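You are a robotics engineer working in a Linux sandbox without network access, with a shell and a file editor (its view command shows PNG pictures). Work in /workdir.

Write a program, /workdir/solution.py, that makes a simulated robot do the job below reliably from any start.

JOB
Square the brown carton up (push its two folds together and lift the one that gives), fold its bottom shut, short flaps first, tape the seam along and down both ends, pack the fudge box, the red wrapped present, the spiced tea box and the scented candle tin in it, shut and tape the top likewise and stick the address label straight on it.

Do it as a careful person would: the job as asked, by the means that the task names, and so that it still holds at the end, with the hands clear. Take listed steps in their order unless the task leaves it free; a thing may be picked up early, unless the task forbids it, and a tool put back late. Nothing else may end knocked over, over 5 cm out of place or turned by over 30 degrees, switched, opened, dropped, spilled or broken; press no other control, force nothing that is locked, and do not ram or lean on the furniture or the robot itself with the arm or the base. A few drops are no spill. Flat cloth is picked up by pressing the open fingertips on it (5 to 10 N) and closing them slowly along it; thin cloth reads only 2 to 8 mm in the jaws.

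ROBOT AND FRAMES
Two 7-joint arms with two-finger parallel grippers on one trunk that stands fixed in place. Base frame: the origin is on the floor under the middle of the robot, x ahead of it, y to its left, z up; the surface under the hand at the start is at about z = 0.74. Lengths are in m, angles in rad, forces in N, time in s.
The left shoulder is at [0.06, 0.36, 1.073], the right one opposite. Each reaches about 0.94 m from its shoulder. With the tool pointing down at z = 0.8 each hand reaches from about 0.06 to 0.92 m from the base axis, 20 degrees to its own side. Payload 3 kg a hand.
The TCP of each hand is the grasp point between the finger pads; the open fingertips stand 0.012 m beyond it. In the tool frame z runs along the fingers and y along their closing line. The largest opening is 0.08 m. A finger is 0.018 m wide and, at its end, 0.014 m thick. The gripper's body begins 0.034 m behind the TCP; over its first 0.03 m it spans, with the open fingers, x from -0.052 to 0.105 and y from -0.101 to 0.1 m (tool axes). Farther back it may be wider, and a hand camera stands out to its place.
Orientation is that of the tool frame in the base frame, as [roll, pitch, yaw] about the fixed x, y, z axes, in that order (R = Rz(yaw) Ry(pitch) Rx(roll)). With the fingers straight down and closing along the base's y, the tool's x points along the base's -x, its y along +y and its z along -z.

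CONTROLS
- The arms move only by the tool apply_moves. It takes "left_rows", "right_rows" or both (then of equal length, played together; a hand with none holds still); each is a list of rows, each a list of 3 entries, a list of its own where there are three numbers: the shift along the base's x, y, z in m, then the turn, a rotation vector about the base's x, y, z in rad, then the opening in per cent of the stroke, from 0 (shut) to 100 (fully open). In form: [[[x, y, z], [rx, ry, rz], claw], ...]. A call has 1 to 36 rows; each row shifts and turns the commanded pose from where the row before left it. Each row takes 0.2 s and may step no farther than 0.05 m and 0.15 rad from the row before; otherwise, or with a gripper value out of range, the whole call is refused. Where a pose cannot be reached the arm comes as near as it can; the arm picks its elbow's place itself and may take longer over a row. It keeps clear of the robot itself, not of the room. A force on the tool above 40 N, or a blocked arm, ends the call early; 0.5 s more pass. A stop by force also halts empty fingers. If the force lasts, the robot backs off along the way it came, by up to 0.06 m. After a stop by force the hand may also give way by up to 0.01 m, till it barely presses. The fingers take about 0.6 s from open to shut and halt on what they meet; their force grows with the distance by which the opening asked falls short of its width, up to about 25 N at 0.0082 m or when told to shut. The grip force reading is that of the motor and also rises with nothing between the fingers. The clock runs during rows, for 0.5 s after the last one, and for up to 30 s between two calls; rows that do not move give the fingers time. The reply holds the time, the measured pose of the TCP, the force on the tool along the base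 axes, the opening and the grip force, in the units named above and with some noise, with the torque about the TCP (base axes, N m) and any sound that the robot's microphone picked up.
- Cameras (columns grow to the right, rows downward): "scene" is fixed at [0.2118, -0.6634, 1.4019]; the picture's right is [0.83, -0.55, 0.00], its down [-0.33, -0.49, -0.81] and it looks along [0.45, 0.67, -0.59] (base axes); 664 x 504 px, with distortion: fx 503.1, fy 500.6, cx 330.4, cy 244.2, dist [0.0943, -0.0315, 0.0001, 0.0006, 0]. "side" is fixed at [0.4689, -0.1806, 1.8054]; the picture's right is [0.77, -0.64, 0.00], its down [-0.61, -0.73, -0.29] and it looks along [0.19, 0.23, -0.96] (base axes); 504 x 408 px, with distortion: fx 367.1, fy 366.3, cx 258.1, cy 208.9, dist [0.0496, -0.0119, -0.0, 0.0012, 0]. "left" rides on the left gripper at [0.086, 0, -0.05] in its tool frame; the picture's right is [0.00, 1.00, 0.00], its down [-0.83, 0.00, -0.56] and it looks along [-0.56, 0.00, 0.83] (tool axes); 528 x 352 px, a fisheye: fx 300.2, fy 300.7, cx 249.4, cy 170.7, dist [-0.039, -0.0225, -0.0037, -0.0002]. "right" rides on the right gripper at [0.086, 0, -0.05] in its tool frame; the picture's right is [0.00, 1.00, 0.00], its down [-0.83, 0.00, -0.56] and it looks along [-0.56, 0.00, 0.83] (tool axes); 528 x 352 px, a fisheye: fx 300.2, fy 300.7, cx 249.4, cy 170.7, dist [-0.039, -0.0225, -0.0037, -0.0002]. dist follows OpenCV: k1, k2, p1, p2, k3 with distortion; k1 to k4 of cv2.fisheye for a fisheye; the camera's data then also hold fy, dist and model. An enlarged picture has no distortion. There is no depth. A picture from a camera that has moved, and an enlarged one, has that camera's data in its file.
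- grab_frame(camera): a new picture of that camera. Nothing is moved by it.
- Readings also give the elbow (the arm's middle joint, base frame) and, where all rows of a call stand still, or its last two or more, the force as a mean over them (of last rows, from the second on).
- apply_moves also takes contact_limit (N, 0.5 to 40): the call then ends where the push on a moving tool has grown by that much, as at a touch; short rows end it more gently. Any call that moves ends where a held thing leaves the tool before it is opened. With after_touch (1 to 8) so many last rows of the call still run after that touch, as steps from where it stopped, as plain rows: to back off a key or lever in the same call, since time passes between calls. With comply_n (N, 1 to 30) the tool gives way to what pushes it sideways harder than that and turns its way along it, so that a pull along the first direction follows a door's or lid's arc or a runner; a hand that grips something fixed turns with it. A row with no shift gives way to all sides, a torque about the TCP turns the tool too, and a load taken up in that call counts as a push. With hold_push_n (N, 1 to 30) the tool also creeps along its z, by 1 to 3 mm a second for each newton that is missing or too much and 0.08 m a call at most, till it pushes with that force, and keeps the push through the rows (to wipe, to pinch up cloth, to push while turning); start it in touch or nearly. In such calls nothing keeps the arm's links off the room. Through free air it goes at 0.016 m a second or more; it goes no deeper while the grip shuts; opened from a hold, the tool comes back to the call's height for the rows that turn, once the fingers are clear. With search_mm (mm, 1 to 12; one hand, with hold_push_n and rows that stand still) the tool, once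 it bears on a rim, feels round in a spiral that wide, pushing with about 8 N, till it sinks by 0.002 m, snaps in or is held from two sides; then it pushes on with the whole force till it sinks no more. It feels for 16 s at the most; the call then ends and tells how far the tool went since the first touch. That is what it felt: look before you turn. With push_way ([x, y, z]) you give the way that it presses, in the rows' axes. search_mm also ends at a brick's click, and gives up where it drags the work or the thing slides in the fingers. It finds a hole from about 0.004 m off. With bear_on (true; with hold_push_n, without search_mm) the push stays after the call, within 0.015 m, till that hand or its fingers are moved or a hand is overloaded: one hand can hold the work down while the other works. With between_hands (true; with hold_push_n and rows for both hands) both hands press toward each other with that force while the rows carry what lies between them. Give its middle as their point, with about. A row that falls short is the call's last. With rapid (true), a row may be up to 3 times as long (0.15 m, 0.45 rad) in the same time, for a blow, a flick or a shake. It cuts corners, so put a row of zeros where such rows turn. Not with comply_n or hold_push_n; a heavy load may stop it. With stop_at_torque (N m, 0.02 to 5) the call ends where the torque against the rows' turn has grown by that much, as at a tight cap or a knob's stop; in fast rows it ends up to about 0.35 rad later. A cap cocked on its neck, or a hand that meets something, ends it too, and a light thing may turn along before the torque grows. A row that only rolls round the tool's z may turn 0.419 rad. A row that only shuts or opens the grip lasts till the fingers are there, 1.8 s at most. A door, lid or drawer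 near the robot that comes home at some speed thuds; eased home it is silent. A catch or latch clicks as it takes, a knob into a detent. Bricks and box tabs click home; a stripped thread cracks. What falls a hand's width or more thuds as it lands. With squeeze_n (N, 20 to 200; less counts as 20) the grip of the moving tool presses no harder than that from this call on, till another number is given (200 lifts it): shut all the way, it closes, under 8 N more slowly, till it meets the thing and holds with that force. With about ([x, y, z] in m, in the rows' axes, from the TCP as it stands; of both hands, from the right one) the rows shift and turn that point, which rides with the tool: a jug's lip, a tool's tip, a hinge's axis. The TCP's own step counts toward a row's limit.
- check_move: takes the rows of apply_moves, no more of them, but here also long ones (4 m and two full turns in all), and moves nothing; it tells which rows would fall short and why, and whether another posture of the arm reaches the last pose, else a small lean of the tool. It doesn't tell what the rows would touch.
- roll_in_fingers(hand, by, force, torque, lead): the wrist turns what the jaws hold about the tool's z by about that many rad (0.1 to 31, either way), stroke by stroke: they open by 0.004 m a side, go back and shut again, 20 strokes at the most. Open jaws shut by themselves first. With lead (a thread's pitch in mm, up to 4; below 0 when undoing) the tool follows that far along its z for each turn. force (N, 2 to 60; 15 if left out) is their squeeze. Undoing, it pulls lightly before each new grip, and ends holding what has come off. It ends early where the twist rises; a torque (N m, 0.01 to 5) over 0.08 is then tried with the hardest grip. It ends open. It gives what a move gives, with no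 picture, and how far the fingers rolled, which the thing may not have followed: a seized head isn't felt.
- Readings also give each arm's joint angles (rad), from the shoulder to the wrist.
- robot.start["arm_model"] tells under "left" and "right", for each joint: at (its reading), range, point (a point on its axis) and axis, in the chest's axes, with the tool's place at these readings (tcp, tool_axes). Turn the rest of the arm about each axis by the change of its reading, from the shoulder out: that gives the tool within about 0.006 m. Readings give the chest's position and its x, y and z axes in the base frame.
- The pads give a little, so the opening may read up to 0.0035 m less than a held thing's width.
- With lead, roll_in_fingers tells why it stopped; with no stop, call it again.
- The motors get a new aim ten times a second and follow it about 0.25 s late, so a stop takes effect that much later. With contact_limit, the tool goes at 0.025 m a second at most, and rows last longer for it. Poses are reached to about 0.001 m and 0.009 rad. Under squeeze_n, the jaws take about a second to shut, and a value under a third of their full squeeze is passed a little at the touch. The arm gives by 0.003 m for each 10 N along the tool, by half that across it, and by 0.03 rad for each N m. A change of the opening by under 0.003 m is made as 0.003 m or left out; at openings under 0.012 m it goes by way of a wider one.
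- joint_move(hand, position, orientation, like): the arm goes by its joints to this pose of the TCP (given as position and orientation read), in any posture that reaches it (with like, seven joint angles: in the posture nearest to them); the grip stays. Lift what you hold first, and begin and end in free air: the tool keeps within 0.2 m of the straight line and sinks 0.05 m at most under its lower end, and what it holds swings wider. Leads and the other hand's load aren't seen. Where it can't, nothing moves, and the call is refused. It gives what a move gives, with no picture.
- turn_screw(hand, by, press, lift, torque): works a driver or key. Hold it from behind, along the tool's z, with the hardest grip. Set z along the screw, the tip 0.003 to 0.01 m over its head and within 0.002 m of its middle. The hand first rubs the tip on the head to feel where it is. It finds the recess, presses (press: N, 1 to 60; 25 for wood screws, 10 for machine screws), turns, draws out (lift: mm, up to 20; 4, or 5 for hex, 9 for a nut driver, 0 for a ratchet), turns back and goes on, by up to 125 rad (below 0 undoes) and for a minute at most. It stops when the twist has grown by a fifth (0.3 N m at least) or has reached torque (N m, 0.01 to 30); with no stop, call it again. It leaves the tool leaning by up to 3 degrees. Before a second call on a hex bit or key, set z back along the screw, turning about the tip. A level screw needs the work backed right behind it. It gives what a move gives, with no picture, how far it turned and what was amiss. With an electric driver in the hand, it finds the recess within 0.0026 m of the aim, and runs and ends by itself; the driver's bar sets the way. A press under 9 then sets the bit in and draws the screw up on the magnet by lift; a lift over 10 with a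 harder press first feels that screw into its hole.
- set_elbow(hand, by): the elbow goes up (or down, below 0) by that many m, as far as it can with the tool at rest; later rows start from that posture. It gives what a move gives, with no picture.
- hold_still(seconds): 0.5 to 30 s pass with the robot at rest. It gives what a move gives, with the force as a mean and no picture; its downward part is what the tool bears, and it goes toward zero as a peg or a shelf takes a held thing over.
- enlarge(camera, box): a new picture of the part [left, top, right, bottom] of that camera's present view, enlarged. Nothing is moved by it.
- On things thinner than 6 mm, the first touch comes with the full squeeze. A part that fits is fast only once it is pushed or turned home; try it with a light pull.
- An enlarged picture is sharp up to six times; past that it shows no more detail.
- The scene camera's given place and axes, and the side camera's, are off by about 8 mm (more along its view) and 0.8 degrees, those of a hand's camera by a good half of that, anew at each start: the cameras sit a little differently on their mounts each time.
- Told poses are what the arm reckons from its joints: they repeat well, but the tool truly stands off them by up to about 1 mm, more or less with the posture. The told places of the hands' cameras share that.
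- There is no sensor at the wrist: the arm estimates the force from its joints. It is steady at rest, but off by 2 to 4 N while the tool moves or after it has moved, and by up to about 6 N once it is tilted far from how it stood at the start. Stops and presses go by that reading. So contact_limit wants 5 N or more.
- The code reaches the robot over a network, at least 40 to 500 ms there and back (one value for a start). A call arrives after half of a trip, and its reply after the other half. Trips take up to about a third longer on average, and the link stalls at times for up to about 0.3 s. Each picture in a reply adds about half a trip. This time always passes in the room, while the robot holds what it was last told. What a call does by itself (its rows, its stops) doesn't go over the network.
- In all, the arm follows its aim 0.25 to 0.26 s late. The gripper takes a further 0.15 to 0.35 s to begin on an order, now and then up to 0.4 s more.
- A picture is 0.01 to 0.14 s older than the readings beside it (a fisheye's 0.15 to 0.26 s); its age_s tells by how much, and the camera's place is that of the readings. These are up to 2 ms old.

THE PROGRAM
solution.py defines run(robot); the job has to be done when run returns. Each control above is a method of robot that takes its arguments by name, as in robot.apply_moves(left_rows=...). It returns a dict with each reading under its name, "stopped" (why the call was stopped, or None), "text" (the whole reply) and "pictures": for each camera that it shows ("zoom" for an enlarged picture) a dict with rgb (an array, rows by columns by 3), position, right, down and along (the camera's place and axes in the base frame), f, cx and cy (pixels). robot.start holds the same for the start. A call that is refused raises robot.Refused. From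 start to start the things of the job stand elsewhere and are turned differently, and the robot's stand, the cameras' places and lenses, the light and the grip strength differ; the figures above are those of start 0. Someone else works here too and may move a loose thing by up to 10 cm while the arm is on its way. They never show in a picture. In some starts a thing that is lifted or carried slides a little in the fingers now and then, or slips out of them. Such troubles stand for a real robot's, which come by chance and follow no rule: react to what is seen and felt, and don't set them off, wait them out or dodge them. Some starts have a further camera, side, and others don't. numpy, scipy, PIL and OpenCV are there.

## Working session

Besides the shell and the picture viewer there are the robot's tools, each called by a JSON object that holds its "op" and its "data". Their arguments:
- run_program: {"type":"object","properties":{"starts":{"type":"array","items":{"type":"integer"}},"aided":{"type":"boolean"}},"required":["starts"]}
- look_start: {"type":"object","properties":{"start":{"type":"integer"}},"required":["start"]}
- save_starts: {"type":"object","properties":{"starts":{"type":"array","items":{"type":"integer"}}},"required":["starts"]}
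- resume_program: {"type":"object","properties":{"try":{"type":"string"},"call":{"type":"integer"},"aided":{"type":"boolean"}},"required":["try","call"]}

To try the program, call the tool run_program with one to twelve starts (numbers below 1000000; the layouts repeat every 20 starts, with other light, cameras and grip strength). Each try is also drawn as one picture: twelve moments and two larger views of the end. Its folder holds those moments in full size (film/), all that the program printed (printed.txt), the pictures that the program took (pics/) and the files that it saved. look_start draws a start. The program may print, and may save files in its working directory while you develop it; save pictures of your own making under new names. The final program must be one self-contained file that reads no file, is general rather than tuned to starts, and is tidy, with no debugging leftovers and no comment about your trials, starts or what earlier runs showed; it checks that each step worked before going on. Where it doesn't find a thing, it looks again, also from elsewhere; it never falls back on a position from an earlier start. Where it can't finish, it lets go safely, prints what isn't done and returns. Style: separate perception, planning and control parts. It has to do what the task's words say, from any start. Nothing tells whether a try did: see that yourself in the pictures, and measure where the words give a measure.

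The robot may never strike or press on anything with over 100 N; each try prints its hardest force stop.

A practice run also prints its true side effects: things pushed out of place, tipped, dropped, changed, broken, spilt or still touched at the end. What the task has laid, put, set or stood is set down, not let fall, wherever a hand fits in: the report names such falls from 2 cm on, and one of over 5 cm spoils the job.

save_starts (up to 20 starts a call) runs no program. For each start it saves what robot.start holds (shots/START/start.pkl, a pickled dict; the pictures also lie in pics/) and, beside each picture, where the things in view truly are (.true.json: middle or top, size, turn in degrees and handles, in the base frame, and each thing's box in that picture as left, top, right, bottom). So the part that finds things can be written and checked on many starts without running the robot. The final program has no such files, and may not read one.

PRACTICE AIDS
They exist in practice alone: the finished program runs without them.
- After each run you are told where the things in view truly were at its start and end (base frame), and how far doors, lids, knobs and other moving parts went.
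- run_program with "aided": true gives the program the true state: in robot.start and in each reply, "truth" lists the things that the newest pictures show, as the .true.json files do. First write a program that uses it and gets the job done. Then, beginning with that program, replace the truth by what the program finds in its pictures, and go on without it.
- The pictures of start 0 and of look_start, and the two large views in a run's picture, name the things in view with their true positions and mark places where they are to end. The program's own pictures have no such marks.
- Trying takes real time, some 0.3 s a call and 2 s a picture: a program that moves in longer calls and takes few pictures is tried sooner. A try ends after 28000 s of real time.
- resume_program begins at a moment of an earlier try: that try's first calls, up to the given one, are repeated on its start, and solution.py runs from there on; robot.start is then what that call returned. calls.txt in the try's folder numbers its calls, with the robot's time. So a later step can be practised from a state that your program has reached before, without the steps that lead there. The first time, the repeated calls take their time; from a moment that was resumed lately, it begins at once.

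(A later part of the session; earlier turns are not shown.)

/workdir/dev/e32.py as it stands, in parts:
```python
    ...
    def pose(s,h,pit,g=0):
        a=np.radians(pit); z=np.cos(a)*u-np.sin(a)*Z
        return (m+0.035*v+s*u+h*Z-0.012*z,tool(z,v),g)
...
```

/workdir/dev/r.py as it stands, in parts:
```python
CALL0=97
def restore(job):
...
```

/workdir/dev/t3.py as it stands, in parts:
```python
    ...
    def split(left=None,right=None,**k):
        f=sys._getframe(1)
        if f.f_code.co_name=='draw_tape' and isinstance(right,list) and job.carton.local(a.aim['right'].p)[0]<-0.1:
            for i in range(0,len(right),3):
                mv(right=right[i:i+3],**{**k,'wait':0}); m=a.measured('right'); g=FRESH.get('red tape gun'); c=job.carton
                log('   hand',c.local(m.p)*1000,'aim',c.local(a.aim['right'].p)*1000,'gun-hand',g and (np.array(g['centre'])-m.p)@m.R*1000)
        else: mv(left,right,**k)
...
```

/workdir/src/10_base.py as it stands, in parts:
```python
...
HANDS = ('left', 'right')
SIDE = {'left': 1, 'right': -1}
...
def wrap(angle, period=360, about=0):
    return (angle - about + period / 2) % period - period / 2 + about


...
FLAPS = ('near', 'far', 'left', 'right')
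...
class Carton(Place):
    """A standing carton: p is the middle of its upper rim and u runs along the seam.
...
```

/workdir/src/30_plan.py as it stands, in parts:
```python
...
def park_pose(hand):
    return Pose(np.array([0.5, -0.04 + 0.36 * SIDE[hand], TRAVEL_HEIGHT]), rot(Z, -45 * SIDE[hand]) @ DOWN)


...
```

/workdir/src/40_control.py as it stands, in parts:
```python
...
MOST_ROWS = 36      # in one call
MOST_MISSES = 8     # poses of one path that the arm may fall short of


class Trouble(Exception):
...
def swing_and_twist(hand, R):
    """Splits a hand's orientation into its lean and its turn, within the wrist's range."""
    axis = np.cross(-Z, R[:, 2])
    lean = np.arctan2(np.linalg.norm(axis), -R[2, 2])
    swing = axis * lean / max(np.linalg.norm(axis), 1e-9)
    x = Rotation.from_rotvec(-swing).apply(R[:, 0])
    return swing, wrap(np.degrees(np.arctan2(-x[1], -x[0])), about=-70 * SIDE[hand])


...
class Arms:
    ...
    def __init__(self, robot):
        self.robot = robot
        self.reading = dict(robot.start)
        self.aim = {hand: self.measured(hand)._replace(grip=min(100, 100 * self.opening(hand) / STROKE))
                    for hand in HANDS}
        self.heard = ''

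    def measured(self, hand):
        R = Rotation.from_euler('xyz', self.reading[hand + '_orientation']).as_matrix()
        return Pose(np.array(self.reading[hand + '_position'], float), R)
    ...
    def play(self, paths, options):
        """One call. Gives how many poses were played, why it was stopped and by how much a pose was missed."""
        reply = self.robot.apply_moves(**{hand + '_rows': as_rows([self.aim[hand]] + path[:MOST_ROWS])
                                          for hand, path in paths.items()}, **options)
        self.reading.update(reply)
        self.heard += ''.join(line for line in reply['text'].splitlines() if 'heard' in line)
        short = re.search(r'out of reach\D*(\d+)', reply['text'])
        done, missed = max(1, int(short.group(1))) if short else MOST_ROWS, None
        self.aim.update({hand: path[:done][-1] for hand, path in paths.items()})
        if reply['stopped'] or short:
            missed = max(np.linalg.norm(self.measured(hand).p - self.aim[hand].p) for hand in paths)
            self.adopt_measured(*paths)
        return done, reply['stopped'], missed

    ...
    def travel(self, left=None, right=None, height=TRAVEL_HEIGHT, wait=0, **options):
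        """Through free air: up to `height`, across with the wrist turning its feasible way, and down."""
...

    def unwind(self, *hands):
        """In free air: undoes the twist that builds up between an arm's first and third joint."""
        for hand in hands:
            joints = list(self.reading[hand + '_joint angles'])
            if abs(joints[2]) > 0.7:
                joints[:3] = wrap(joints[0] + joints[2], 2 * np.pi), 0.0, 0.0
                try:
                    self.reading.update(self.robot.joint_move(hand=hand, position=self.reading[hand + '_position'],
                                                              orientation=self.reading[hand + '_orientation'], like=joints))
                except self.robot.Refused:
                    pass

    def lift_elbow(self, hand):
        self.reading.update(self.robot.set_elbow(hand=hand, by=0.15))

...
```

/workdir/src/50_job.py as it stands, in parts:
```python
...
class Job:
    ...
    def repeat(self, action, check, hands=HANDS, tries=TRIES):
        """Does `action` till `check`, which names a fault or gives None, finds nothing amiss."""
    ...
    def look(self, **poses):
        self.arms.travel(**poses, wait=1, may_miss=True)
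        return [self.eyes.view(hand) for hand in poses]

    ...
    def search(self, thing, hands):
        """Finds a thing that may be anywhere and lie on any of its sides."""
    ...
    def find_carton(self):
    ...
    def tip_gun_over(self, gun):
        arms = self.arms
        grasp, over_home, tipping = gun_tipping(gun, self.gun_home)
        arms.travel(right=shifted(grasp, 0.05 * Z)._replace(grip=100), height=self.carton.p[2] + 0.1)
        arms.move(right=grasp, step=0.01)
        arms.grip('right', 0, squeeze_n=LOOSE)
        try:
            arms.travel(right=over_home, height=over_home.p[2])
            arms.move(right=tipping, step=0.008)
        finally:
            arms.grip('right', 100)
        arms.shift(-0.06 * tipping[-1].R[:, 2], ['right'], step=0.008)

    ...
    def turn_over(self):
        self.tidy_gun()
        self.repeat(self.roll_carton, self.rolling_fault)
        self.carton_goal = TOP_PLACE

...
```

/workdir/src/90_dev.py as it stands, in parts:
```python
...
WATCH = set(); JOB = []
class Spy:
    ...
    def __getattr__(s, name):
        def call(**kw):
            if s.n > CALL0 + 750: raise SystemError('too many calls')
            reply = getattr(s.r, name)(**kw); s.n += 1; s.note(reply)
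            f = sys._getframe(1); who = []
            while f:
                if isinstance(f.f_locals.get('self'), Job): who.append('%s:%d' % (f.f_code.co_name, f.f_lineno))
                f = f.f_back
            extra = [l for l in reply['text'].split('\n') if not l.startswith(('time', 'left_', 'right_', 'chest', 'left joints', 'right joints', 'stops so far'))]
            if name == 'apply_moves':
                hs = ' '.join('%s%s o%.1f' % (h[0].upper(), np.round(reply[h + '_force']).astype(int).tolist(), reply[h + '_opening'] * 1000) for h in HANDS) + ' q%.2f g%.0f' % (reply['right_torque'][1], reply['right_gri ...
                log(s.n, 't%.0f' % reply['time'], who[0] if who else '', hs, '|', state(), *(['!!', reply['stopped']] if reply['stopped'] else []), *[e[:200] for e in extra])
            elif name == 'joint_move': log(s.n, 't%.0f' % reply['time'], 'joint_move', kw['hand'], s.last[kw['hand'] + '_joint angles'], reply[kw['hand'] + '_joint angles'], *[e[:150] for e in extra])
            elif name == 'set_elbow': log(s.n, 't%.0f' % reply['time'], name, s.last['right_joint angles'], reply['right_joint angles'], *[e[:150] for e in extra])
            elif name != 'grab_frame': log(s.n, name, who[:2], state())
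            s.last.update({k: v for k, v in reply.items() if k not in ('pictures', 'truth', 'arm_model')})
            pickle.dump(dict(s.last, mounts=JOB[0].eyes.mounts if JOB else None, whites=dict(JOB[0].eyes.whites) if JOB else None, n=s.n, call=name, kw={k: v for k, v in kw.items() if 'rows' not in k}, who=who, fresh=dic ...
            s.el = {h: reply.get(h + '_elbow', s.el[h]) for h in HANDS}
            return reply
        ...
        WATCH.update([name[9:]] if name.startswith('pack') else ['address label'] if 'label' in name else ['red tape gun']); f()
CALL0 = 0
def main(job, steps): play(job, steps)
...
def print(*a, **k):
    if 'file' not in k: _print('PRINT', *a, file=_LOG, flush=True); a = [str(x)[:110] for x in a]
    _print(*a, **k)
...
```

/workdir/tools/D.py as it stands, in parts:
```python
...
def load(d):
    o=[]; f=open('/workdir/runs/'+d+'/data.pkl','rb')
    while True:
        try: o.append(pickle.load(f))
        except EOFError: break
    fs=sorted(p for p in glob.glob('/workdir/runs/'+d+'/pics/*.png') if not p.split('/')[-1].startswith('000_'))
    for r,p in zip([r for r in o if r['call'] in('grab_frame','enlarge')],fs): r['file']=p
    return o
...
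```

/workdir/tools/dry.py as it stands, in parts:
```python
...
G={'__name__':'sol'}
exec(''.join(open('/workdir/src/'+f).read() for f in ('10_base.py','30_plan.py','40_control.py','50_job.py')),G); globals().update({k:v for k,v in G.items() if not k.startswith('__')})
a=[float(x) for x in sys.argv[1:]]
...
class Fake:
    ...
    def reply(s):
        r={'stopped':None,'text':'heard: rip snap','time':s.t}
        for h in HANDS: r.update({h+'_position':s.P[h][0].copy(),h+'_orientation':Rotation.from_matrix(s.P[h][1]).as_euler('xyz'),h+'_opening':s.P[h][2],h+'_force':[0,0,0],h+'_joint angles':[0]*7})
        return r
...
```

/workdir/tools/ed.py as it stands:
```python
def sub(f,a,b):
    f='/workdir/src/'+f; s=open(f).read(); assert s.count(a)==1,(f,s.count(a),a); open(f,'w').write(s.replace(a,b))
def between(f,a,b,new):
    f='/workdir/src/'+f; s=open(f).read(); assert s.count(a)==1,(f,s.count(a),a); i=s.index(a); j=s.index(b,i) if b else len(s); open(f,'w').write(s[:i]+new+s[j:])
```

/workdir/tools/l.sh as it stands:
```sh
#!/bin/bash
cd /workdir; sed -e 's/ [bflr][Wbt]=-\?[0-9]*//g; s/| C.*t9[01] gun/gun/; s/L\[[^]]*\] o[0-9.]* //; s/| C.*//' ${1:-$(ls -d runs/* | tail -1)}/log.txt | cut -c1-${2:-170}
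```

```bash
cd /workdir && tools/l.sh runs/103_start5 170 | grep -v '^[0-9]* t[0-9]* \(look\|withdraw\)' | tail -n +6
```

```text
117 t261 tip_gun_over:1428 R[0, 0, 1] o80.0 q-0.14 g0 gun[0.765, -0.285, 0.789] y-26.0 t90
118 t263 tip_gun_over:1429 R[1, 0, 0] o54.4 q-0.28 g26 gun[0.765, -0.284, 0.789] y-26.0 t90
119 t266 tip_gun_over:1431 R[1, 1, -6] o54.4 q-0.14 g25 gun[0.644, -0.337, 0.802] y19.0 t90
120 t269 tip_gun_over:1432 R[0, 3, -6] o54.4 q0.00 g25 gun[0.654, -0.369, 0.797] y6.0 t55
121 t270 tip_gun_over:1434 R[0, 2, -2] o80.0 q0.15 g0 gun[0.654, -0.375, 0.791] y4.0 t48
122 t273 tip_gun_over:1435 R[1, 3, -1] o80.0 q0.18 g0 gun[0.663, -0.456, 0.769] y2.0 t0
SEE tape gun  1 ['e0.99 c1.00'] [ 0.6632 -0.455   0.769 ] 2.1 err [0.2 1.  0. ] 0.1
PRINT Fault: the tape gun does not lie in its place
125 t280 drag_gun:1417 R[0, 0, 0] o56.1 q-0.07 g0 gun[0.663, -0.456, 0.769] y2.0 t0
126 t282 drag_gun:1418 R[0, 0, 2] o56.1 q0.04 g0 gun[0.663, -0.456, 0.769] y2.0 t0
127 t284 drag_gun:1419 R[-6, 0, 13] o56.3 q0.04 g1 gun[0.663, -0.456, 0.769] y2.0 t0
128 t286 drag_gun:1421 R[4, -3, 14] o56.3 q0.24 g1 gun[0.657, -0.404, 0.769] y10.0 t0
SEE tape gun  1 ['e0.99 c1.00'] [ 0.6557 -0.4036  0.769 ] 9.6 err [-0.3  0.4  0. ] -0.4
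136 t299 joint_move right [-0.935, -0.34, 1.054, 1.84, 0.372, 1.433, -1.075] [0.047, -0.15, 0.232, 1.854, 0.099, 1.372, -0.871]
SEE carton 2 ['e0.92 c0.91'] [ 0.6125 -0.0824  0.9165] y-10.9 s-2.3 [85, 88, 40, 38] err [-0.   0.6  0. ] 0.2 -0.0
PRINT TIDY
137 t306 clamp_carton:1569 R[2, 4, -3] o64.0 q0.25 g0 
138 t308 clamp_carton:1570 R[2, 3, -1] o64.0 q0.19 g0 
139 t309 clamp_carton:1571 R[-2, -6, -2] o64.0 q0.24 g0 
140 t312 slide_carton:1586 R[-3, -8, -3] o64.3 q0.09 g0 
141 t313 release_carton:1579 R[-2, -5, 1] o64.3 q0.08 g1 
142 t314 release_carton:1580 R[2, 4, -2] o64.0 q0.22 g0 
143 t316 release_carton:1581 R[1, 4, -4] o64.0 q0.04 g0 
SEE carton 2 ['e0.92 c0.97'] [ 0.6595 -0.0506  0.9165] y-25.6 s-1.4 [89, 89, 40, 38] err [-0.5  0.9  0. ] 0.1 -0.3
SEE tape gun  1 ['e0.00 c0.00'] None 
SEE tape gun  1 ['e0.00 c0.00'] None 
SEE tape gun  1 ['e0.00 c0.00'] None 
SEE upturned tape gun  3 ['e0.66 c0.44', 'e0.54 c0.67'] [0.8729 0.3822 0.767 ] -102.5 err [216.9 786.2  -2. ] 67.5 stale
SEE tape gun  3 ['e0.62 c0.56', 'e0.55 c0.67'] [0.9021 0.362  0.769 ] -160.8 err [246.1 766.    0. ] 9.2 stale
245 t395 drag_gun:1417 R[1, 1, -2] o56.1 q0.17 g0 
PRINT Trouble: a pose was out of reach
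SEE upturned tape gun  3 ['e0.63 c0.56', 'e0.62 c0.67'] [0.9638 0.2955 0.767 ] -18.9 err [307.8 699.5  -2. ] -28.9 stale
SEE tape gun  3 ['e0.00 c0.00', 'e0.00 c0.00'] None 
SEE Edged(side=1, pitch=22.5, level=0.789)  3 ['e0.73 c0.61', 'e0.66 c0.56'] [0.5324 0.1995 0.789 ] -75.9 err [-123.6  603.5   20. ] -85.9 stale
SEE Edged(side=1, pitch=22.5, level=0.789)  3 ['e0.73 c0.61', 'e0.00 c0.00'] [0.5326 0.1992 0.789 ] -75.9 err [-123.4  603.2   20. ] -85.9 stale
PRINT Fault: the tape gun does not lie in its place
337 t467 tip_gun_over:1427 R[1, 1, -2] o80.0 q0.17 g0 
338 t468 tip_gun_over:1427 R[1, 1, -2] o80.0 q0.16 g0 
339 t469 tip_gun_over:1427 R[1, 1, -2] o80.0 q0.17 g0 
340 t470 tip_gun_over:1427 R[1, 1, -2] o80.0 q0.18 g0 
341 t470 tip_gun_over:1427 R[1, 1, -2] o80.0 q0.17 g0 
342 t471 tip_gun_over:1427 R[1, 1, -2] o80.0 q0.17 g0 
343 t472 tip_gun_over:1427 R[1, 1, -2] o80.0 q0.18 g0 
344 t473 tip_gun_over:1427 R[1, 1, -2] o80.0 q0.18 g0 
345 t473 tip_gun_over:1427 R[1, 1, -2] o80.0 q0.18 g0 
PRINT Trouble: a pose was out of reach
SEE upturned tape gun  3 ['e0.62 c0.56', 'e0.59 c0.67'] [0.9618 0.2919 0.767 ] -21.0 err [305.8 695.9  -2. ] -31.0 stale
SEE tape gun  3 ['e0.00 c0.00', 'e0.00 c0.00'] None 
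SEE Edged(side=1, pitch=22.5, level=0.789)  3 ['e0.73 c0.61', 'e0.62 c0.67'] [0.5326 0.199  0.789 ] -75.9 err [-123.4  603.    20. ] -85.9 stale
SEE Edged(side=1, pitch=22.5, level=0.789)  3 ['e0.72 c0.61', 'e0.00 c0.00'] [0.5326 0.1989 0.789 ] -75.9 err [-123.4  602.9   20. ] -85.9 stale
PRINT Fault: the tape gun does not lie in its place
437 t545 tip_gun_over:1427 R[1, 1, -2] o80.0 q0.15 g0 
438 t546 tip_gun_over:1427 R[1, 1, -2] o80.0 q0.16 g0 
439 t547 tip_gun_over:1427 R[1, 1, -2] o80.0 q0.15 g0 
440 t548 tip_gun_over:1427 R[1, 1, -2] o80.0 q0.15 g0 
441 t548 tip_gun_over:1427 R[1, 1, -2] o80.0 q0.14 g0 
442 t549 tip_gun_over:1427 R[1, 1, -2] o80.0 q0.14 g0 
443 t550 tip_gun_over:1427 R[1, 1, -2] o80.0 q0.14 g0 
444 t550 tip_gun_over:1427 R[1, 1, -2] o80.0 q0.15 g0 
445 t551 tip_gun_over:1427 R[1, 1, -2] o80.0 q0.14 g0 
PRINT Trouble: a pose was out of reach
SEE upturned tape gun  3 ['e0.61 c0.56', 'e0.61 c0.67'] [0.9638 0.3077 0.767 ] -13.3 err [307.8 711.7  -2. ] -23.3 stale
SEE tape gun  3 ['e0.00 c0.00', 'e0.00 c0.00'] None 
SEE Edged(side=1, pitch=22.5, level=0.789)  3 ['e0.72 c0.61', 'e0.65 c0.67'] [0.5326 0.1992 0.789 ] -75.9 err [-123.4  603.2   20. ] -85.9 stale
SEE Edged(side=1, pitch=22.5, level=0.789)  3 ['e0.73 c0.61', 'e0.00 c0.00'] [0.5325 0.1993 0.789 ] -75.9 err [-123.5  603.3   20. ] -85.9 stale
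PRINT Fault: the tape gun does not lie in its place
537 t623 tip_gun_over:1427 R[1, 1, -2] o80.0 q0.15 g0 
538 t624 tip_gun_over:1427 R[1, 1, -2] o80.0 q0.15 g0 
539 t625 tip_gun_over:1427 R[1, 1, -2] o80.0 q0.15 g0 
540 t625 tip_gun_over:1427 R[1, 1, -2] o80.0 q0.14 g0 
541 t626 tip_gun_over:1427 R[1, 1, -2] o80.0 q0.14 g0 
542 t627 tip_gun_over:1427 R[1, 1, -2] o80.0 q0.15 g0 
543 t628 tip_gun_over:1427 R[1, 1, -2] o80.0 q0.15 g0 
544 t628 tip_gun_over:1427 R[1, 1, -2] o80.0 q0.15 g0 
545 t629 tip_gun_over:1427 R[1, 1, -2] o80.0 q0.15 g0 
PRINT Trouble: a pose was out of reach
SEE upturned tape gun  3 ['e0.63 c0.56', 'e0.63 c0.61'] [0.8436 0.5293 0.767 ] 124.4 err [187.6 933.3  -2. ] -65.6 stale
SEE upturned tape gun  3 ['e0.63 c0.46', 'e0.63 c0.59'] [0.8566 0.496  0.767 ] 129.5 err [200.6 900.   -2. ] -60.5 stale
PRINT Fault: the tape gun does not lie in its place
607 t678 drag_gun:1417 R[1, 1, -2] o42.4 q0.15 g0 
PRINT Trouble: a pose was out of reach
SEE upturned tape gun  3 ['e0.62 c0.56', 'e0.63 c0.63'] [0.8431 0.5291 0.767 ] 124.7 err [187.1 933.1  -2. ] -65.3 stale
SEE upturned tape gun  3 ['e0.62 c0.38', 'e0.63 c0.59'] [0.8564 0.4962 0.767 ] 129.7 err [200.4 900.2  -2. ] -60.3 stale
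PRINT Fault: the tape gun does not lie in its place
669 t727 drag_gun:1417 R[1, 1, -2] o44.5 q0.16 g0 
PRINT Trouble: a pose was out of reach
SEE upturned tape gun  3 ['e0.62 c0.56', 'e0.62 c0.67'] [0.9625 0.293  0.767 ] -20.6 err [306.5 697.   -2. ] -30.6 stale
SEE tape gun  3 ['e0.00 c0.00', 'e0.00 c0.00'] None 
SEE Edged(side=1, pitch=22.5, level=0.789)  3 ['e0.70 c0.61', 'e0.61 c0.67'] [0.5326 0.1988 0.789 ] -75.8 err [-123.4  602.8   20. ] -85.8 stale
SEE Edged(side=1, pitch=22.5, level=0.789)  3 ['e0.73 c0.61', 'e0.00 c0.00'] [0.5325 0.1993 0.789 ] -75.9 err [-123.5  603.3   20. ] -85.9 stale
PRINT Fault: the tape gun does not lie in its place
761 t800 tip_gun_over:1427 R[1, 1, -2] o79.8 q0.17 g0 
762 t801 tip_gun_over:1427 R[1, 1, -2] o79.8 q0.16 g0 
763 t801 tip_gun_over:1427 R[1, 1, -2] o79.8 q0.16 g0 
764 t802 tip_gun_over:1427 R[1, 1, -2] o79.8 q0.16 g0 
765 t803 tip_gun_over:1427 R[1, 1, -2] o79.8 q0.17 g0 
766 t804 tip_gun_over:1427 R[1, 1, -2] o79.8 q0.17 g0 
767 t804 tip_gun_over:1427 R[1, 1, -2] o79.8 q0.16 g0 
768 t805 tip_gun_over:1427 R[1, 1, -2] o79.8 q0.16 g0 
769 t806 tip_gun_over:1427 R[1, 1, -2] o79.8 q0.16 g0 
PRINT Trouble: a pose was out of reach
SEE upturned tape gun  3 ['e0.62 c0.56', 'e0.67 c0.67'] [0.962  0.2931 0.767 ] -20.5 err [306.  697.1  -2. ] -30.5 stale
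SEE tape gun  3 ['e0.00 c0.00', 'e0.00 c0.00'] None 
SEE Edged(side=1, pitch=22.5, level=0.789)  3 ['e0.72 c0.61', 'e0.65 c0.67'] [0.5326 0.1987 0.789 ] -75.8 err [-123.4  602.7   20. ] -85.8 stale
EXC SystemError('too many calls') [('repeat', 1203), ('tape_shut', 1533), ('tidy_gun', 1489), ('repeat', 1208), ('gun_fault', 1483), ('find', 1239), ('search', 1248), ('l
PRINT SystemError('too many calls')
```

```bash
cd /workdir && python3 - <<'E'
import sys; sys.path.insert(0,'/workdir/tools'); from D import *
for r in load('103_start5'):
    if 135<=r['n']<=158 or r['n'] in (245,337,607): print(r['n'], r['who'][0], r['right_elbow'], r['right_position'], r['right_orientation'], r['right_joint angles'], r['left_position'])
E
grep -E '^(14[3-9]|150) ' runs/103_start5/log.txt | sed -e 's/ [bflr][Wbt]=-\?[0-9]*//g' | cut -c1-420
```

```text
135 look:1226 [0.0782, -0.263, 1.384] [0.5613, -0.1927, 1.2258] [-3.136, 0.089, -2.009] [-0.935, -0.34, 1.054, 1.84, 0.372, 1.433, -1.075] [0.5617, 0.0266, 1.2259]
136 find_carton:1268 [0.0911, -0.34, 1.3971] [0.5617, -0.193, 1.2255] [-3.136, 0.089, -2.009] [0.047, -0.15, 0.232, 1.854, 0.099, 1.372, -0.871] [0.5618, 0.0269, 1.2259]
137 clamp_carton:1569 [0.2302, -0.3731, 1.352] [0.5874, -0.2118, 0.9568] [-3.139, -1.362, 1.384] [-0.087, 0.293, 0.028, 2.281, 1.557, 1.319, 0.581] [0.6386, 0.0457, 0.9574]
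138 clamp_carton:1570 [0.3119, -0.372, 1.2799] [0.5927, -0.1873, 0.8283] [3.131, -1.363, 1.396] [-0.068, 0.63, 0.061, 2.145, 1.639, 1.283, 0.37] [0.6334, 0.0212, 0.828]
139 clamp_carton:1571 [0.3141, -0.3669, 1.2779] [0.5965, -0.1733, 0.8271] [3.141, -1.359, 1.381] [-0.051, 0.635, 0.077, 2.135, 1.665, 1.258, 0.374] [0.6318, 0.0077, 0.8277]
140 slide_carton:1586 [0.3089, -0.3471, 1.2839] [0.6221, -0.1343, 0.8323] [-3.128, -1.354, 1.118] [0.0, 0.614, 0.157, 2.159, 2.016, 1.093, 0.304] [0.6996, 0.0328, 0.8332]
141 release_carton:1579 [0.312, -0.347, 1.2801] [0.6228, -0.1344, 0.8276] [-3.126, -1.358, 1.119] [-0.002, 0.63, 0.157, 2.149, 2.012, 1.098, 0.3] [0.7001, 0.0335, 0.8306]
142 release_carton:1580 [0.309, -0.3531, 1.2839] [0.6151, -0.1465, 0.8279] [-3.128, -1.358, 1.126] [-0.019, 0.613, 0.147, 2.18, 1.991, 1.121, 0.295] [0.705, 0.0414, 0.8314]
143 release_carton:1581 [0.203, -0.3549, 1.367] [0.6042, -0.1695, 0.9772] [-3.116, -1.354, 1.114] [-0.056, 0.199, 0.157, 2.353, 1.887, 1.077, 0.569] [0.7164, 0.0695, 0.9775]
144 look:1225 [0.1041, -0.3439, 1.396] [0.6064, -0.1669, 1.1182] [-2.25, -0.611, -0.003] [-0.023, -0.117, 0.211, 2.279, 1.388, 0.805, 2.073] [0.6863, 0.0664, 1.1223]
145 look:1225 [0.1041, -0.3439, 1.396] [0.6065, -0.1672, 1.118] [-2.25, -0.613, -0.002] [-0.023, -0.117, 0.211, 2.279, 1.389, 0.805, 2.07] [0.6824, 0.0662, 1.1247]
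146 look:1225 [0.1041, -0.3439, 1.396] [0.6065, -0.1671, 1.118] [-2.25, -0.613, -0.002] [-0.021, -0.117, 0.211, 2.279, 1.389, 0.805, 2.07] [0.6815, 0.0655, 1.1271]
147 look:1225 [0.1041, -0.3439, 1.396] [0.6065, -0.1672, 1.118] [-2.25, -0.613, -0.002] [-0.021, -0.117, 0.211, 2.279, 1.389, 0.805, 2.07] [0.6804, 0.0656, 1.1275]
148 look:1225 [0.1041, -0.3439, 1.396] [0.6064, -0.1672, 1.1181] [-2.25, -0.613, -0.002] [-0.021, -0.117, 0.211, 2.279, 1.389, 0.805, 2.07] [0.6802, 0.0657, 1.1285]
149 look:1225 [0.1041, -0.3439, 1.396] [0.6064, -0.1672, 1.1181] [-2.25, -0.613, -0.002] [-0.021, -0.117, 0.211, 2.279, 1.389, 0.805, 2.07] [0.6805, 0.0666, 1.1288]
150 look:1225 [0.1041, -0.3439, 1.396] [0.6064, -0.1672, 1.1181] [-2.25, -0.613, -0.002] [-0.021, -0.117, 0.211, 2.279, 1.389, 0.805, 2.07] [0.6803, 0.0655, 1.1287]
151 look:1225 [0.1041, -0.3439, 1.396] [0.6065, -0.1672, 1.118] [-2.25, -0.613, -0.002] [-0.021, -0.117, 0.211, 2.279, 1.389, 0.805, 2.07] [0.6796, 0.0657, 1.1277]
152 look:1225 [0.1041, -0.3439, 1.396] [0.6064, -0.1672, 1.1181] [-2.25, -0.613, -0.002] [-0.021, -0.117, 0.211, 2.279, 1.389, 0.805, 2.07] [0.6799, 0.0666, 1.1289]
153 look:1226 [0.1041, -0.3439, 1.396] [0.6064, -0.1672, 1.1181] [-2.25, -0.613, -0.002] [-0.021, -0.117, 0.211, 2.279, 1.389, 0.805, 2.07] [0.6799, 0.0666, 1.1289]
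154 look:1226 [0.1041, -0.3439, 1.396] [0.6064, -0.1672, 1.1181] [-2.25, -0.613, -0.002] [-0.021, -0.117, 0.211, 2.279, 1.389, 0.805, 2.07] [0.6799, 0.0666, 1.1289]
155 look:1225 [0.1041, -0.3439, 1.396] [0.6064, -0.1672, 1.1181] [-2.25, -0.613, -0.002] [-0.021, -0.117, 0.211, 2.279, 1.389, 0.805, 2.07] [0.6799, 0.0666, 1.1289]
156 look:1225 [0.1041, -0.3439, 1.396] [0.6064, -0.1672, 1.1181] [-2.25, -0.613, -0.002] [-0.021, -0.117, 0.211, 2.279, 1.389, 0.805, 2.07] [0.6799, 0.0666, 1.1289]
157 look:1225 [0.1041, -0.3439, 1.396] [0.6064, -0.1672, 1.1181] [-2.25, -0.613, -0.002] [-0.021, -0.117, 0.211, 2.279, 1.389, 0.805, 2.07] [0.6799, 0.0666, 1.1289]
158 look:1225 [0.1041, -0.3439, 1.396] [0.6064, -0.1672, 1.1181] [-2.25, -0.613, -0.002] [-0.021, -0.117, 0.211, 2.279, 1.389, 0.805, 2.07] [0.6799, 0.0666, 1.1289]
245 drag_gun:1417 [0.0931, -0.2638, 1.3831] [0.6059, -0.1669, 1.1166] [-2.253, -0.593, -0.018] [-1.063, -0.319, 1.157, 2.276, 1.555, 1.035, 2.075] [0.68, 0.066, 1.1287]
337 tip_gun_over:1427 [0.0931, -0.2638, 1.3831] [0.6059, -0.1669, 1.1166] [-2.253, -0.593, -0.018] [-1.063, -0.319, 1.157, 2.276, 1.555, 1.035, 2.075] [0.68, 0.066, 1.1288]
607 drag_gun:1417 [0.0931, -0.2638, 1.3831] [0.6059, -0.1669, 1.1166] [-2.253, -0.593, -0.018] [-1.063, -0.319, 1.157, 2.276, 1.555, 1.035, 2.075] [0.68, 0.0661, 1.1287]
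143 t316 release_carton:1581 L[-2, 1, 4] o64.0 R[1, 4, -4] o64.0 q0.04 g0 | C[0.695, 0.017, 0.866] y154.0 t90
144 t318 look:1225 L[-3, -1, 3] o80.0 R[1, 2, -2] o80.0 q0.15 g0 | C[0.695, 0.017, 0.866] y154.0 t90 right hand out of reach, approached as far as the arm can: row 10 (row 10: joint 7 at its end (1 is at the shoulder); short by 0.004 m and 0.087 rad)
145 t319 look:1225 L[-2, -1, 2] o80.0 R[0, 2, -3] o80.0 q0.08 g0 | C[0.695, 0.017, 0.866] y154.0 t90 right hand out of reach, approached as far as the arm can: row 1 (row 1: joint 7 at its end (1 is at the shoulder); short by 0.005 m and 0.122 rad)
146 t320 look:1225 L[-2, -1, 2] o80.0 R[1, 2, -2] o80.0 q0.10 g0 | C[0.695, 0.017, 0.866] y154.0 t90 right hand out of reach, approached as far as the arm can: row 1 (row 1: joint 7 at its end (1 is at the shoulder); short by 0.005 m and 0.122 rad)
147 t320 look:1225 L[-2, -1, 2] o80.0 R[1, 2, -3] o80.0 q0.04 g0 | C[0.695, 0.017, 0.866] y154.0 t90 right hand out of reach, approached as far as the arm can: row 1 (row 1: joint 7 at its end (1 is at the shoulder); short by 0.005 m and 0.122 rad)
148 t321 look:1225 L[-2, -1, 2] o80.0 R[1, 2, -2] o80.0 q0.04 g0 | C[0.695, 0.017, 0.866] y154.0 t90 right hand out of reach, approached as far as the arm can: row 1 (row 1: joint 7 at its end (1 is at the shoulder); short by 0.005 m and 0.122 rad)
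149 t322 look:1225 L[-2, -1, 2] o80.0 R[1, 2, -3] o80.0 q0.04 g0 | C[0.695, 0.017, 0.866] y154.0 t90 right hand out of reach, approached as far as the arm can: row 1 (row 1: joint 7 at its end (1 is at the shoulder); short by 0.005 m and 0.122 rad)
150 t323 look:1225 L[-2, 0, 2] o80.0 R[1, 2, -3] o80.0 q0.03 g0 | C[0.695, 0.017, 0.866] y154.0 t90 right hand out of reach, approached as far as the arm can: row 1 (row 1: joint 7 at its end (1 is at the shoulder); short by 0.005 m and 0.122 rad)
```

View /workdir/runs/103_start5/film.png

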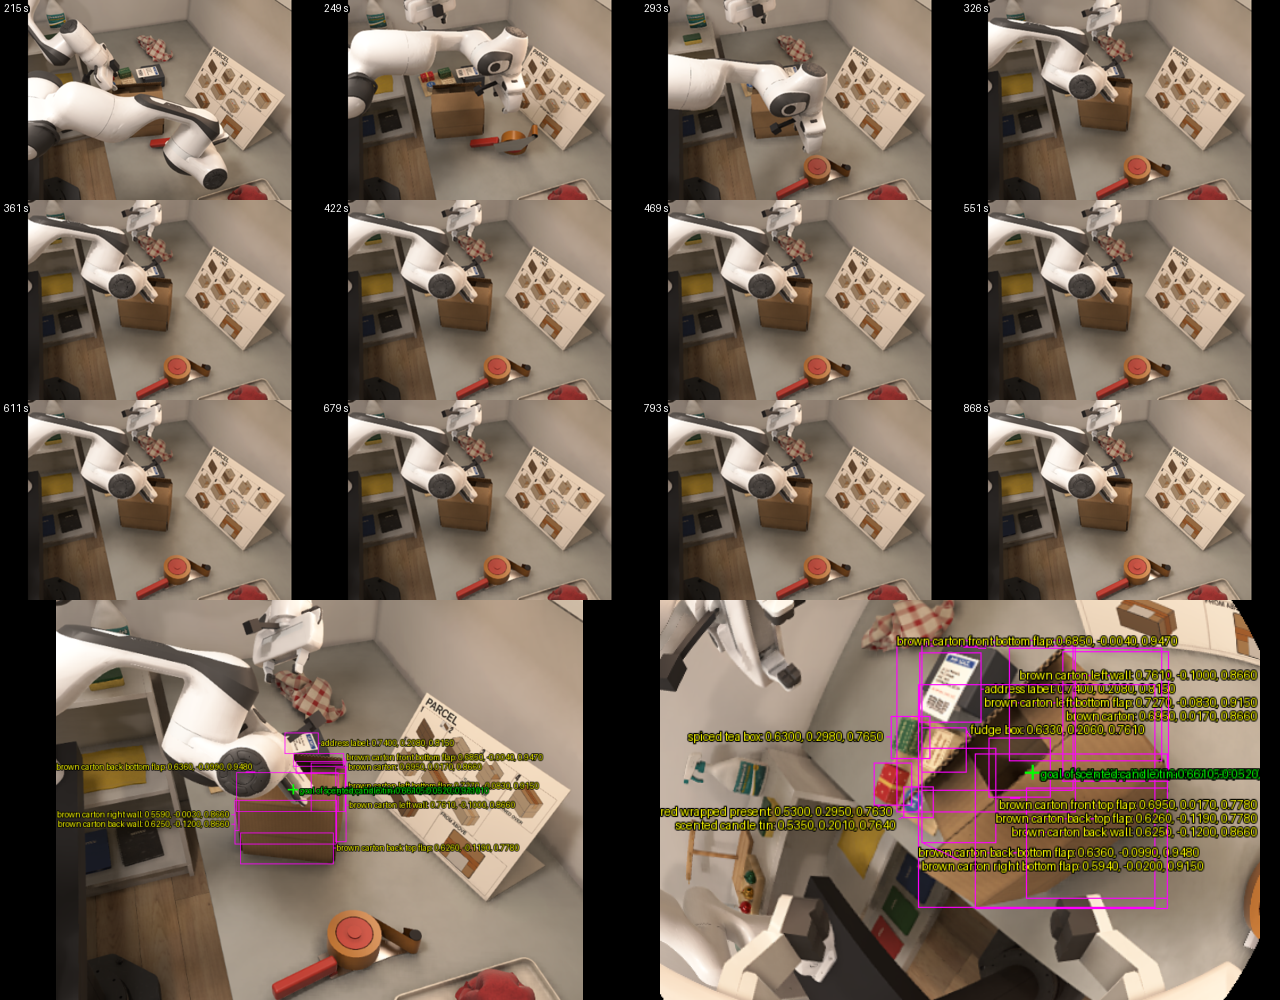

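```bash
cd /workdir && python3 - <<'E'
import pickle,glob
s=pickle.load(open(sorted(glob.glob('shots/*/start.pkl'))[0],'rb'))
for h in('left','right'):
    m=s['arm_model'][h]
    print(h,[ (j['range']) for j in m['joints']] if 'joints' in m else m)
E
python3 - <<'E'
import sys; sys.path.insert(0,'/workdir/tools'); from P import *
exec(open('/workdir/src/40_control.py').read())
import collections
T=collections.defaultdict(list)
for d in ['082_start46','082_start53','096_start7','096_start3']:
  for r in load(d):
    for h in HANDS:
        R=Rotation.from_euler('xyz',r[h+'_orientation']).as_matrix(); sw,tw=swing_and_twist(h,R)
        T[h].append((tw,r['who'][0].split(':')[0] if r['who'] else '',r[h+'_joint angles'][6]))
for h in HANDS:
    a=sorted(T[h]); print(h,[(round(x),w,j) for x,w,j in a[:3]],[(round(x),w,j) for x,w,j in a[-3:]], sorted(set(round(x/10)*10 for x,_,_ in a)))
E
```

```text
left {'at': [0.00262, -0.32393, 0.09058, 2.55097, 0.03578, 0.91316, 0.06562], 'range': [[-2.86234, 2.86234], [-1.72788, 1.72788], [-2.86234, 2.86234], [0.10472, 3.03687], [-2.86234, 2.86234], [-0.57596, 3.12414], [-3.64774, 2.07694]], 'point': [[0.06, 0.36, 0.0], [0.06, 0.36, 0.0], [-0.0406, 0.3603, 0.2996], [0.0373, 0.3526, 0.3257], [0.3907, 0.3262, 0.1564], [0.3907, 0.3262, 0.1564], [0.4786, 0.3203, 0.0494]], 'axis': [[0.0, 0.0, -1.0], [0.0026, 1.0, 0.0], [0.3182, -0.0008, -0.948], [0.0883, 0.9957, 0.0288], [-0.79, 0.0524, 0.6109], [0.0665, 0.9978, 0.0004], [-0.0004, -0.0004, 1.0]], 'slides': [False, False, False, False, False, False, False], 'tcp': [0.4786, 0.3204, -0.0506], 'tool_axes': [[-1.0, 0.0008, -0.0004], [0.0008, 1.0, 0.0004], [0.0004, 0.0004, -1.0]]}
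right {'at': [0.24679, -0.08884, 0.09041, 2.34031, 0.0103, 0.89029, 0.32987], 'range': [[-2.86234, 2.86234], [-1.72788, 1.72788], [-2.86234, 2.86234], [0.10472, 3.03687], [-2.86234, 2.86234], [-0.57596, 3.12414], [-3.64774, 2.07694]], 'point': [[0.06, -0.36, 0.0], [0.06, -0.36, 0.0], [0.0328, -0.3669, 0.3148], [0.1103, -0.3396, 0.322], [0.4414, -0.2252, 0.1444], [0.4414, -0.2252, 0.1444], [0.5246, -0.1966, 0.0374]], 'axis': [[0.0, 0.0, 1.0], [-0.2443, 0.9697, 0.0], [-0.0861, -0.0217, 0.9961], [-0.3306, 0.9437, -0.008], [0.735, 0.2521, -0.6295], [-0.3245, 0.9459, -0.0001], [-0.0004, -0.0002, -1.0]], 'slides': [False, False, False, False, False, False, False], 'tcp': [0.5246, -0.1967, -0.0626], 'tool_axes': [[-1.0, -0.0006, 0.0004], [-0.0006, 1.0, -0.0002], [-0.0004, -0.0002, -1.0]]}
left [(-107, 'peel_label', -0.126), (-107, 'peel_label', -0.138), (-107, 'peel_label', -0.136)] [(83, 'clamp_carton', 0.728), (83, 'clamp_carton', 0.726), (83, 'roll_carton', 0.639)] [-110, -100, -90, -80, -70, -60, -50, -40, -30, -20, -10, 0, 40, 50, 60, 80]
right [(-102, 'draw_tape', 1.096), (-101, 'draw_tape', 0.958), (-101, 'release_carton', 0.405)] [(172, 'fold_short_flaps', -2.691), (172, 'fold_short_flaps', -2.581), (172, 'fold_short_flaps', -2.567)] [-100, -90, -80, -70, -50, -40, -30, -10, 0, 10, 20, 40, 50, 60, 70, 80, 90, 100, 110, 120, 160, 170]
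```

```bash
cd /workdir && cat > /tmp/p.py <<'E'
exec(open('/workdir/tools/ed.py').read())
sub('40_control.py','about=-70 * SIDE[hand])','about=-45 * SIDE[hand])')
sub('40_control.py',"""MOST_MISSES = 8     # poses of one path that the arm may fall short of
""","""MOST_MISSES = 8     # poses of one path that the arm may fall short of
EASY_JOINTS = [0, 0, 0, 2.3, 0, 0.9, -0.8]
""")
between('40_control.py','    def unwind(self','    def lift_elbow(','''    def go_by_joints(self, hand, pose, like):
        """In free air: takes up a pose in the posture nearest to the joint angles `like`, if the arm can."""
        try:
            self.reading.update(self.robot.joint_move(hand=hand, position=pose.p.tolist(), like=like,
                                                      orientation=Rotation.from_matrix(pose.R).as_euler('xyz').tolist()))
            self.aim[hand] = pose._replace(grip=self.aim[hand].grip)
        except self.robot.Refused:
            pass

    def unwind(self, *hands):
        """Undoes the twist that builds up between an arm's first and third joint."""
        for hand in hands:
            joints = list(self.reading[hand + '_joint angles'])
            if abs(joints[2]) > 0.7:
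                self.go_by_joints(hand, self.aim[hand], [wrap(joints[0] + joints[2], 2 * np.pi), 0.0, 0.0] + joints[3:])

''')
sub('40_control.py',"""        self.heard = ''

    def measured""","""        self.heard = ''
        self.jammed = []    # hands whose last move ended at a joint's limit

    def measured""")
sub('40_control.py',"""        short = re.search(""","""        self.jammed = re.findall(r'(left|right) hand out of reach.*at its end', reply['text'])
        short = re.search(""")
sub('50_job.py',"""        self.arms.travel(**poses, wait=1, may_miss=True)
        return [""","""        arms = self.arms
        arms.travel(**poses, wait=1, may_miss=True)
        if arms.jammed:
            for hand in arms.jammed:
                arms.go_by_joints(hand, park_pose(hand), EASY_JOINTS)
            arms.travel(**poses, wait=1, may_miss=True)
        return [""")
E
python3 /tmp/p.py; grep -h "out of reach" runs/0[89]*/log.txt runs/10*/log.txt | grep -o "[a-z]* hand out of reach.*" | sed -e 's/row [0-9]*/row N/g; s/short by.*//' | sort | uniq -c | sort -rn | head; grep -h "out of reach" runs/08[2-9]*/log.txt runs/09*/log.txt runs/10[0-2]*/log.txt | awk '{print $3}' | sort | uniq -c
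```

```text
    632 right hand out of reach, approached as far as the arm can: row N (row N: joint 7 at its end (1 is at the shoulder); 
     78 right hand out of reach, approached as far as the arm can: row N (row N: the arm is stretched; 
     54 left hand out of reach, approached as far as the arm can: row N (row N: the arm would meet the other arm; 
     22 right hand out of reach, approached as far as the arm can: row N
     54 look:1183
     33 look:1190
     36 look:1220
      9 look:1225
     22 set_elbow
```

```bash
cd /workdir && python3 tools/res.py 096_start5 97 | sed 's/CALL0=97/CALL0=153/' > dev/r.py; cat >> dev/r.py <<'E'
def main(job, steps):
    restore(job); WATCH.add('red tape gun')
    job.carton=Carton((0.66,-0.05,0.9165),-25,0,zip(FLAPS,[90, 90, 40, 40]))
    job.find_carton()
    job.repeat(job.tape_shut, job.tape_fault, tries=2); job.turn_over(); print('DONE')
E
sed -i 's/CALL0 + 750/CALL0 + LIMIT/; s/^CALL0 = 0/CALL0 = 0; LIMIT = 750/' src/90_dev.py; echo 'LIMIT=160' >> dev/r.py; tools/b.sh dev/r.py
```

```text
(no output)
```

{"op": "resume_program", "data": {"try": "103_start5", "call": 153, "aided": true}}

```text
start 5: the program ran to its end; ended at 522 s after 94 calls; force stops 0; side effects: none; picture: runs/104_start5/film.png
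truly, at the start (base frame, m): brown carton middle [0.651, -0.068, 0.742], turned -91.0 degrees; fudge box middle [0.633, 0.206, 0.761], turned 1.0 degrees; brown carton inside top [0.606, -0.067, 0.818], turned -91.0 degrees; red wrapped present middle [0.53, 0.295, 0.763], turned 3.0 degrees; spiced tea box middle [0.63, 0.298, 0.765], turned 6.0 degrees; scented candle tin middle [0.535, 0.201, 0.764], turned -87.0 degrees; address label middle [0.74, 0.207, 0.815], turned -93.0 degrees; brown carton back wall middle [0.649, -0.218, 0.751], turned to 178.0 degrees (shut 90.0, open 0.0); brown carton back bottom flap middle [0.56, -0.217, 0.751], turned to 0.0 degrees (shut 90.0, open 0.0); brown carton right wall middle [0.648, -0.253, 0.744], turned to 2.0 degrees (shut 90.0, open 0.0); brown carton right bottom flap middle [0.563, -0.252, 0.744], turned to -0.0 degrees (shut 90.0, open 0.0); brown carton front bottom flap middle [0.562, -0.067, 0.742], turned to 0.0 degrees (shut 90.0, open 0.0); brown carton back top flap middle [0.737, -0.219, 0.751], turned to 0.0 degrees (shut 90.0, open 0.0); brown carton left wall middle [0.651, -0.033, 0.748], turned to 2.0 degrees (shut 90.0, open 0.0); brown carton left bottom flap middle [0.566, -0.032, 0.748], turned to 0.0 degrees (shut 90.0, open 0.0); brown carton front top flap middle [0.74, -0.069, 0.742], turned to 0.0 degrees (shut 90.0, open 0.0)
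truly, at the end (base frame, m): brown carton middle [0.6, -0.014, 0.792], turned -10.0 degrees; fudge box middle [0.633, 0.206, 0.761], turned 1.0 degrees; brown carton inside top [0.586, -0.09, 0.748], turned -10.0 degrees; red wrapped present middle [0.53, 0.295, 0.763], turned 3.0 degrees; spiced tea box middle [0.63, 0.298, 0.765], turned 6.0 degrees; scented candle tin middle [0.535, 0.201, 0.764], turned -87.0 degrees; address label middle [0.74, 0.207, 0.815], turned -93.0 degrees; brown carton back top flap middle [0.572, -0.165, 0.881], turned to 0.8 degrees (shut 90.0, open 0.0); brown carton front top flap middle [0.6, -0.015, 0.881], turned to 0.7 degrees (shut 90.0, open 0.0); brown carton left top flap middle [0.476, -0.07, 0.877], turned to 0.0 degrees (shut 90.0, open 0.0); brown carton right top flap middle [0.696, -0.109, 0.877], turned to 0.4 degrees (shut 90.0, open 0.0); brown carton back wall middle [0.572, -0.165, 0.792], turned to 89.8 degrees (shut 90.0, open 0.0); brown carton left wall middle [0.476, -0.07, 0.792], turned to 90.2 degrees (shut 90.0, open 0.0); brown carton right wall middle [0.696, -0.11, 0.792], turned to 90.2 degrees (shut 90.0, open 0.0); brown carton left bottom flap middle [0.513, -0.077, 0.746], turned to 90.0 degrees (shut 90.0, open 0.0); brown carton back bottom flap middle [0.579, -0.128, 0.742], turned to 90.2 degrees (shut 90.0, open 0.0)
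truly, parts that move: brown carton back wall turns from 90 (shut) to 0 (open) degrees: 178 at the start, 89.7 to 178 on the way, 89.8 at the end; brown carton back bottom flap turns from 90 (shut) to 0 (open) degrees: 0 at the start, 0 to 90.3 on the way, 90.2 at the end; brown carton right wall turns from 90 (shut) to 0 (open) degrees: 2 at the start, 2 to 90.3 on the way, 90.2 at the end; brown carton right bottom flap turns from 90 (shut) to 0 (open) degrees: -0 at the start, -0 to 90 on the way, 90 at the end; brown carton front bottom flap turns from 90 (shut) to 0 (open) degrees: 0 at the start, 0 to 90.3 on the way, 90.3 at the end; brown carton back top flap turns from 90 (shut) to 0 (open) degrees: 0 at the start, -1.3 to 2 on the way, 0.8 at the end; brown carton left wall turns from 90 (shut) to 0 (open) degrees: 2 at the start, 2 to 90.3 on the way, 90.2 at the end; brown carton left bottom flap turns from 90 (shut) to 0 (open) degrees: 0 at the start, 0 to 90 on the way, 90 at the end
DONE
```

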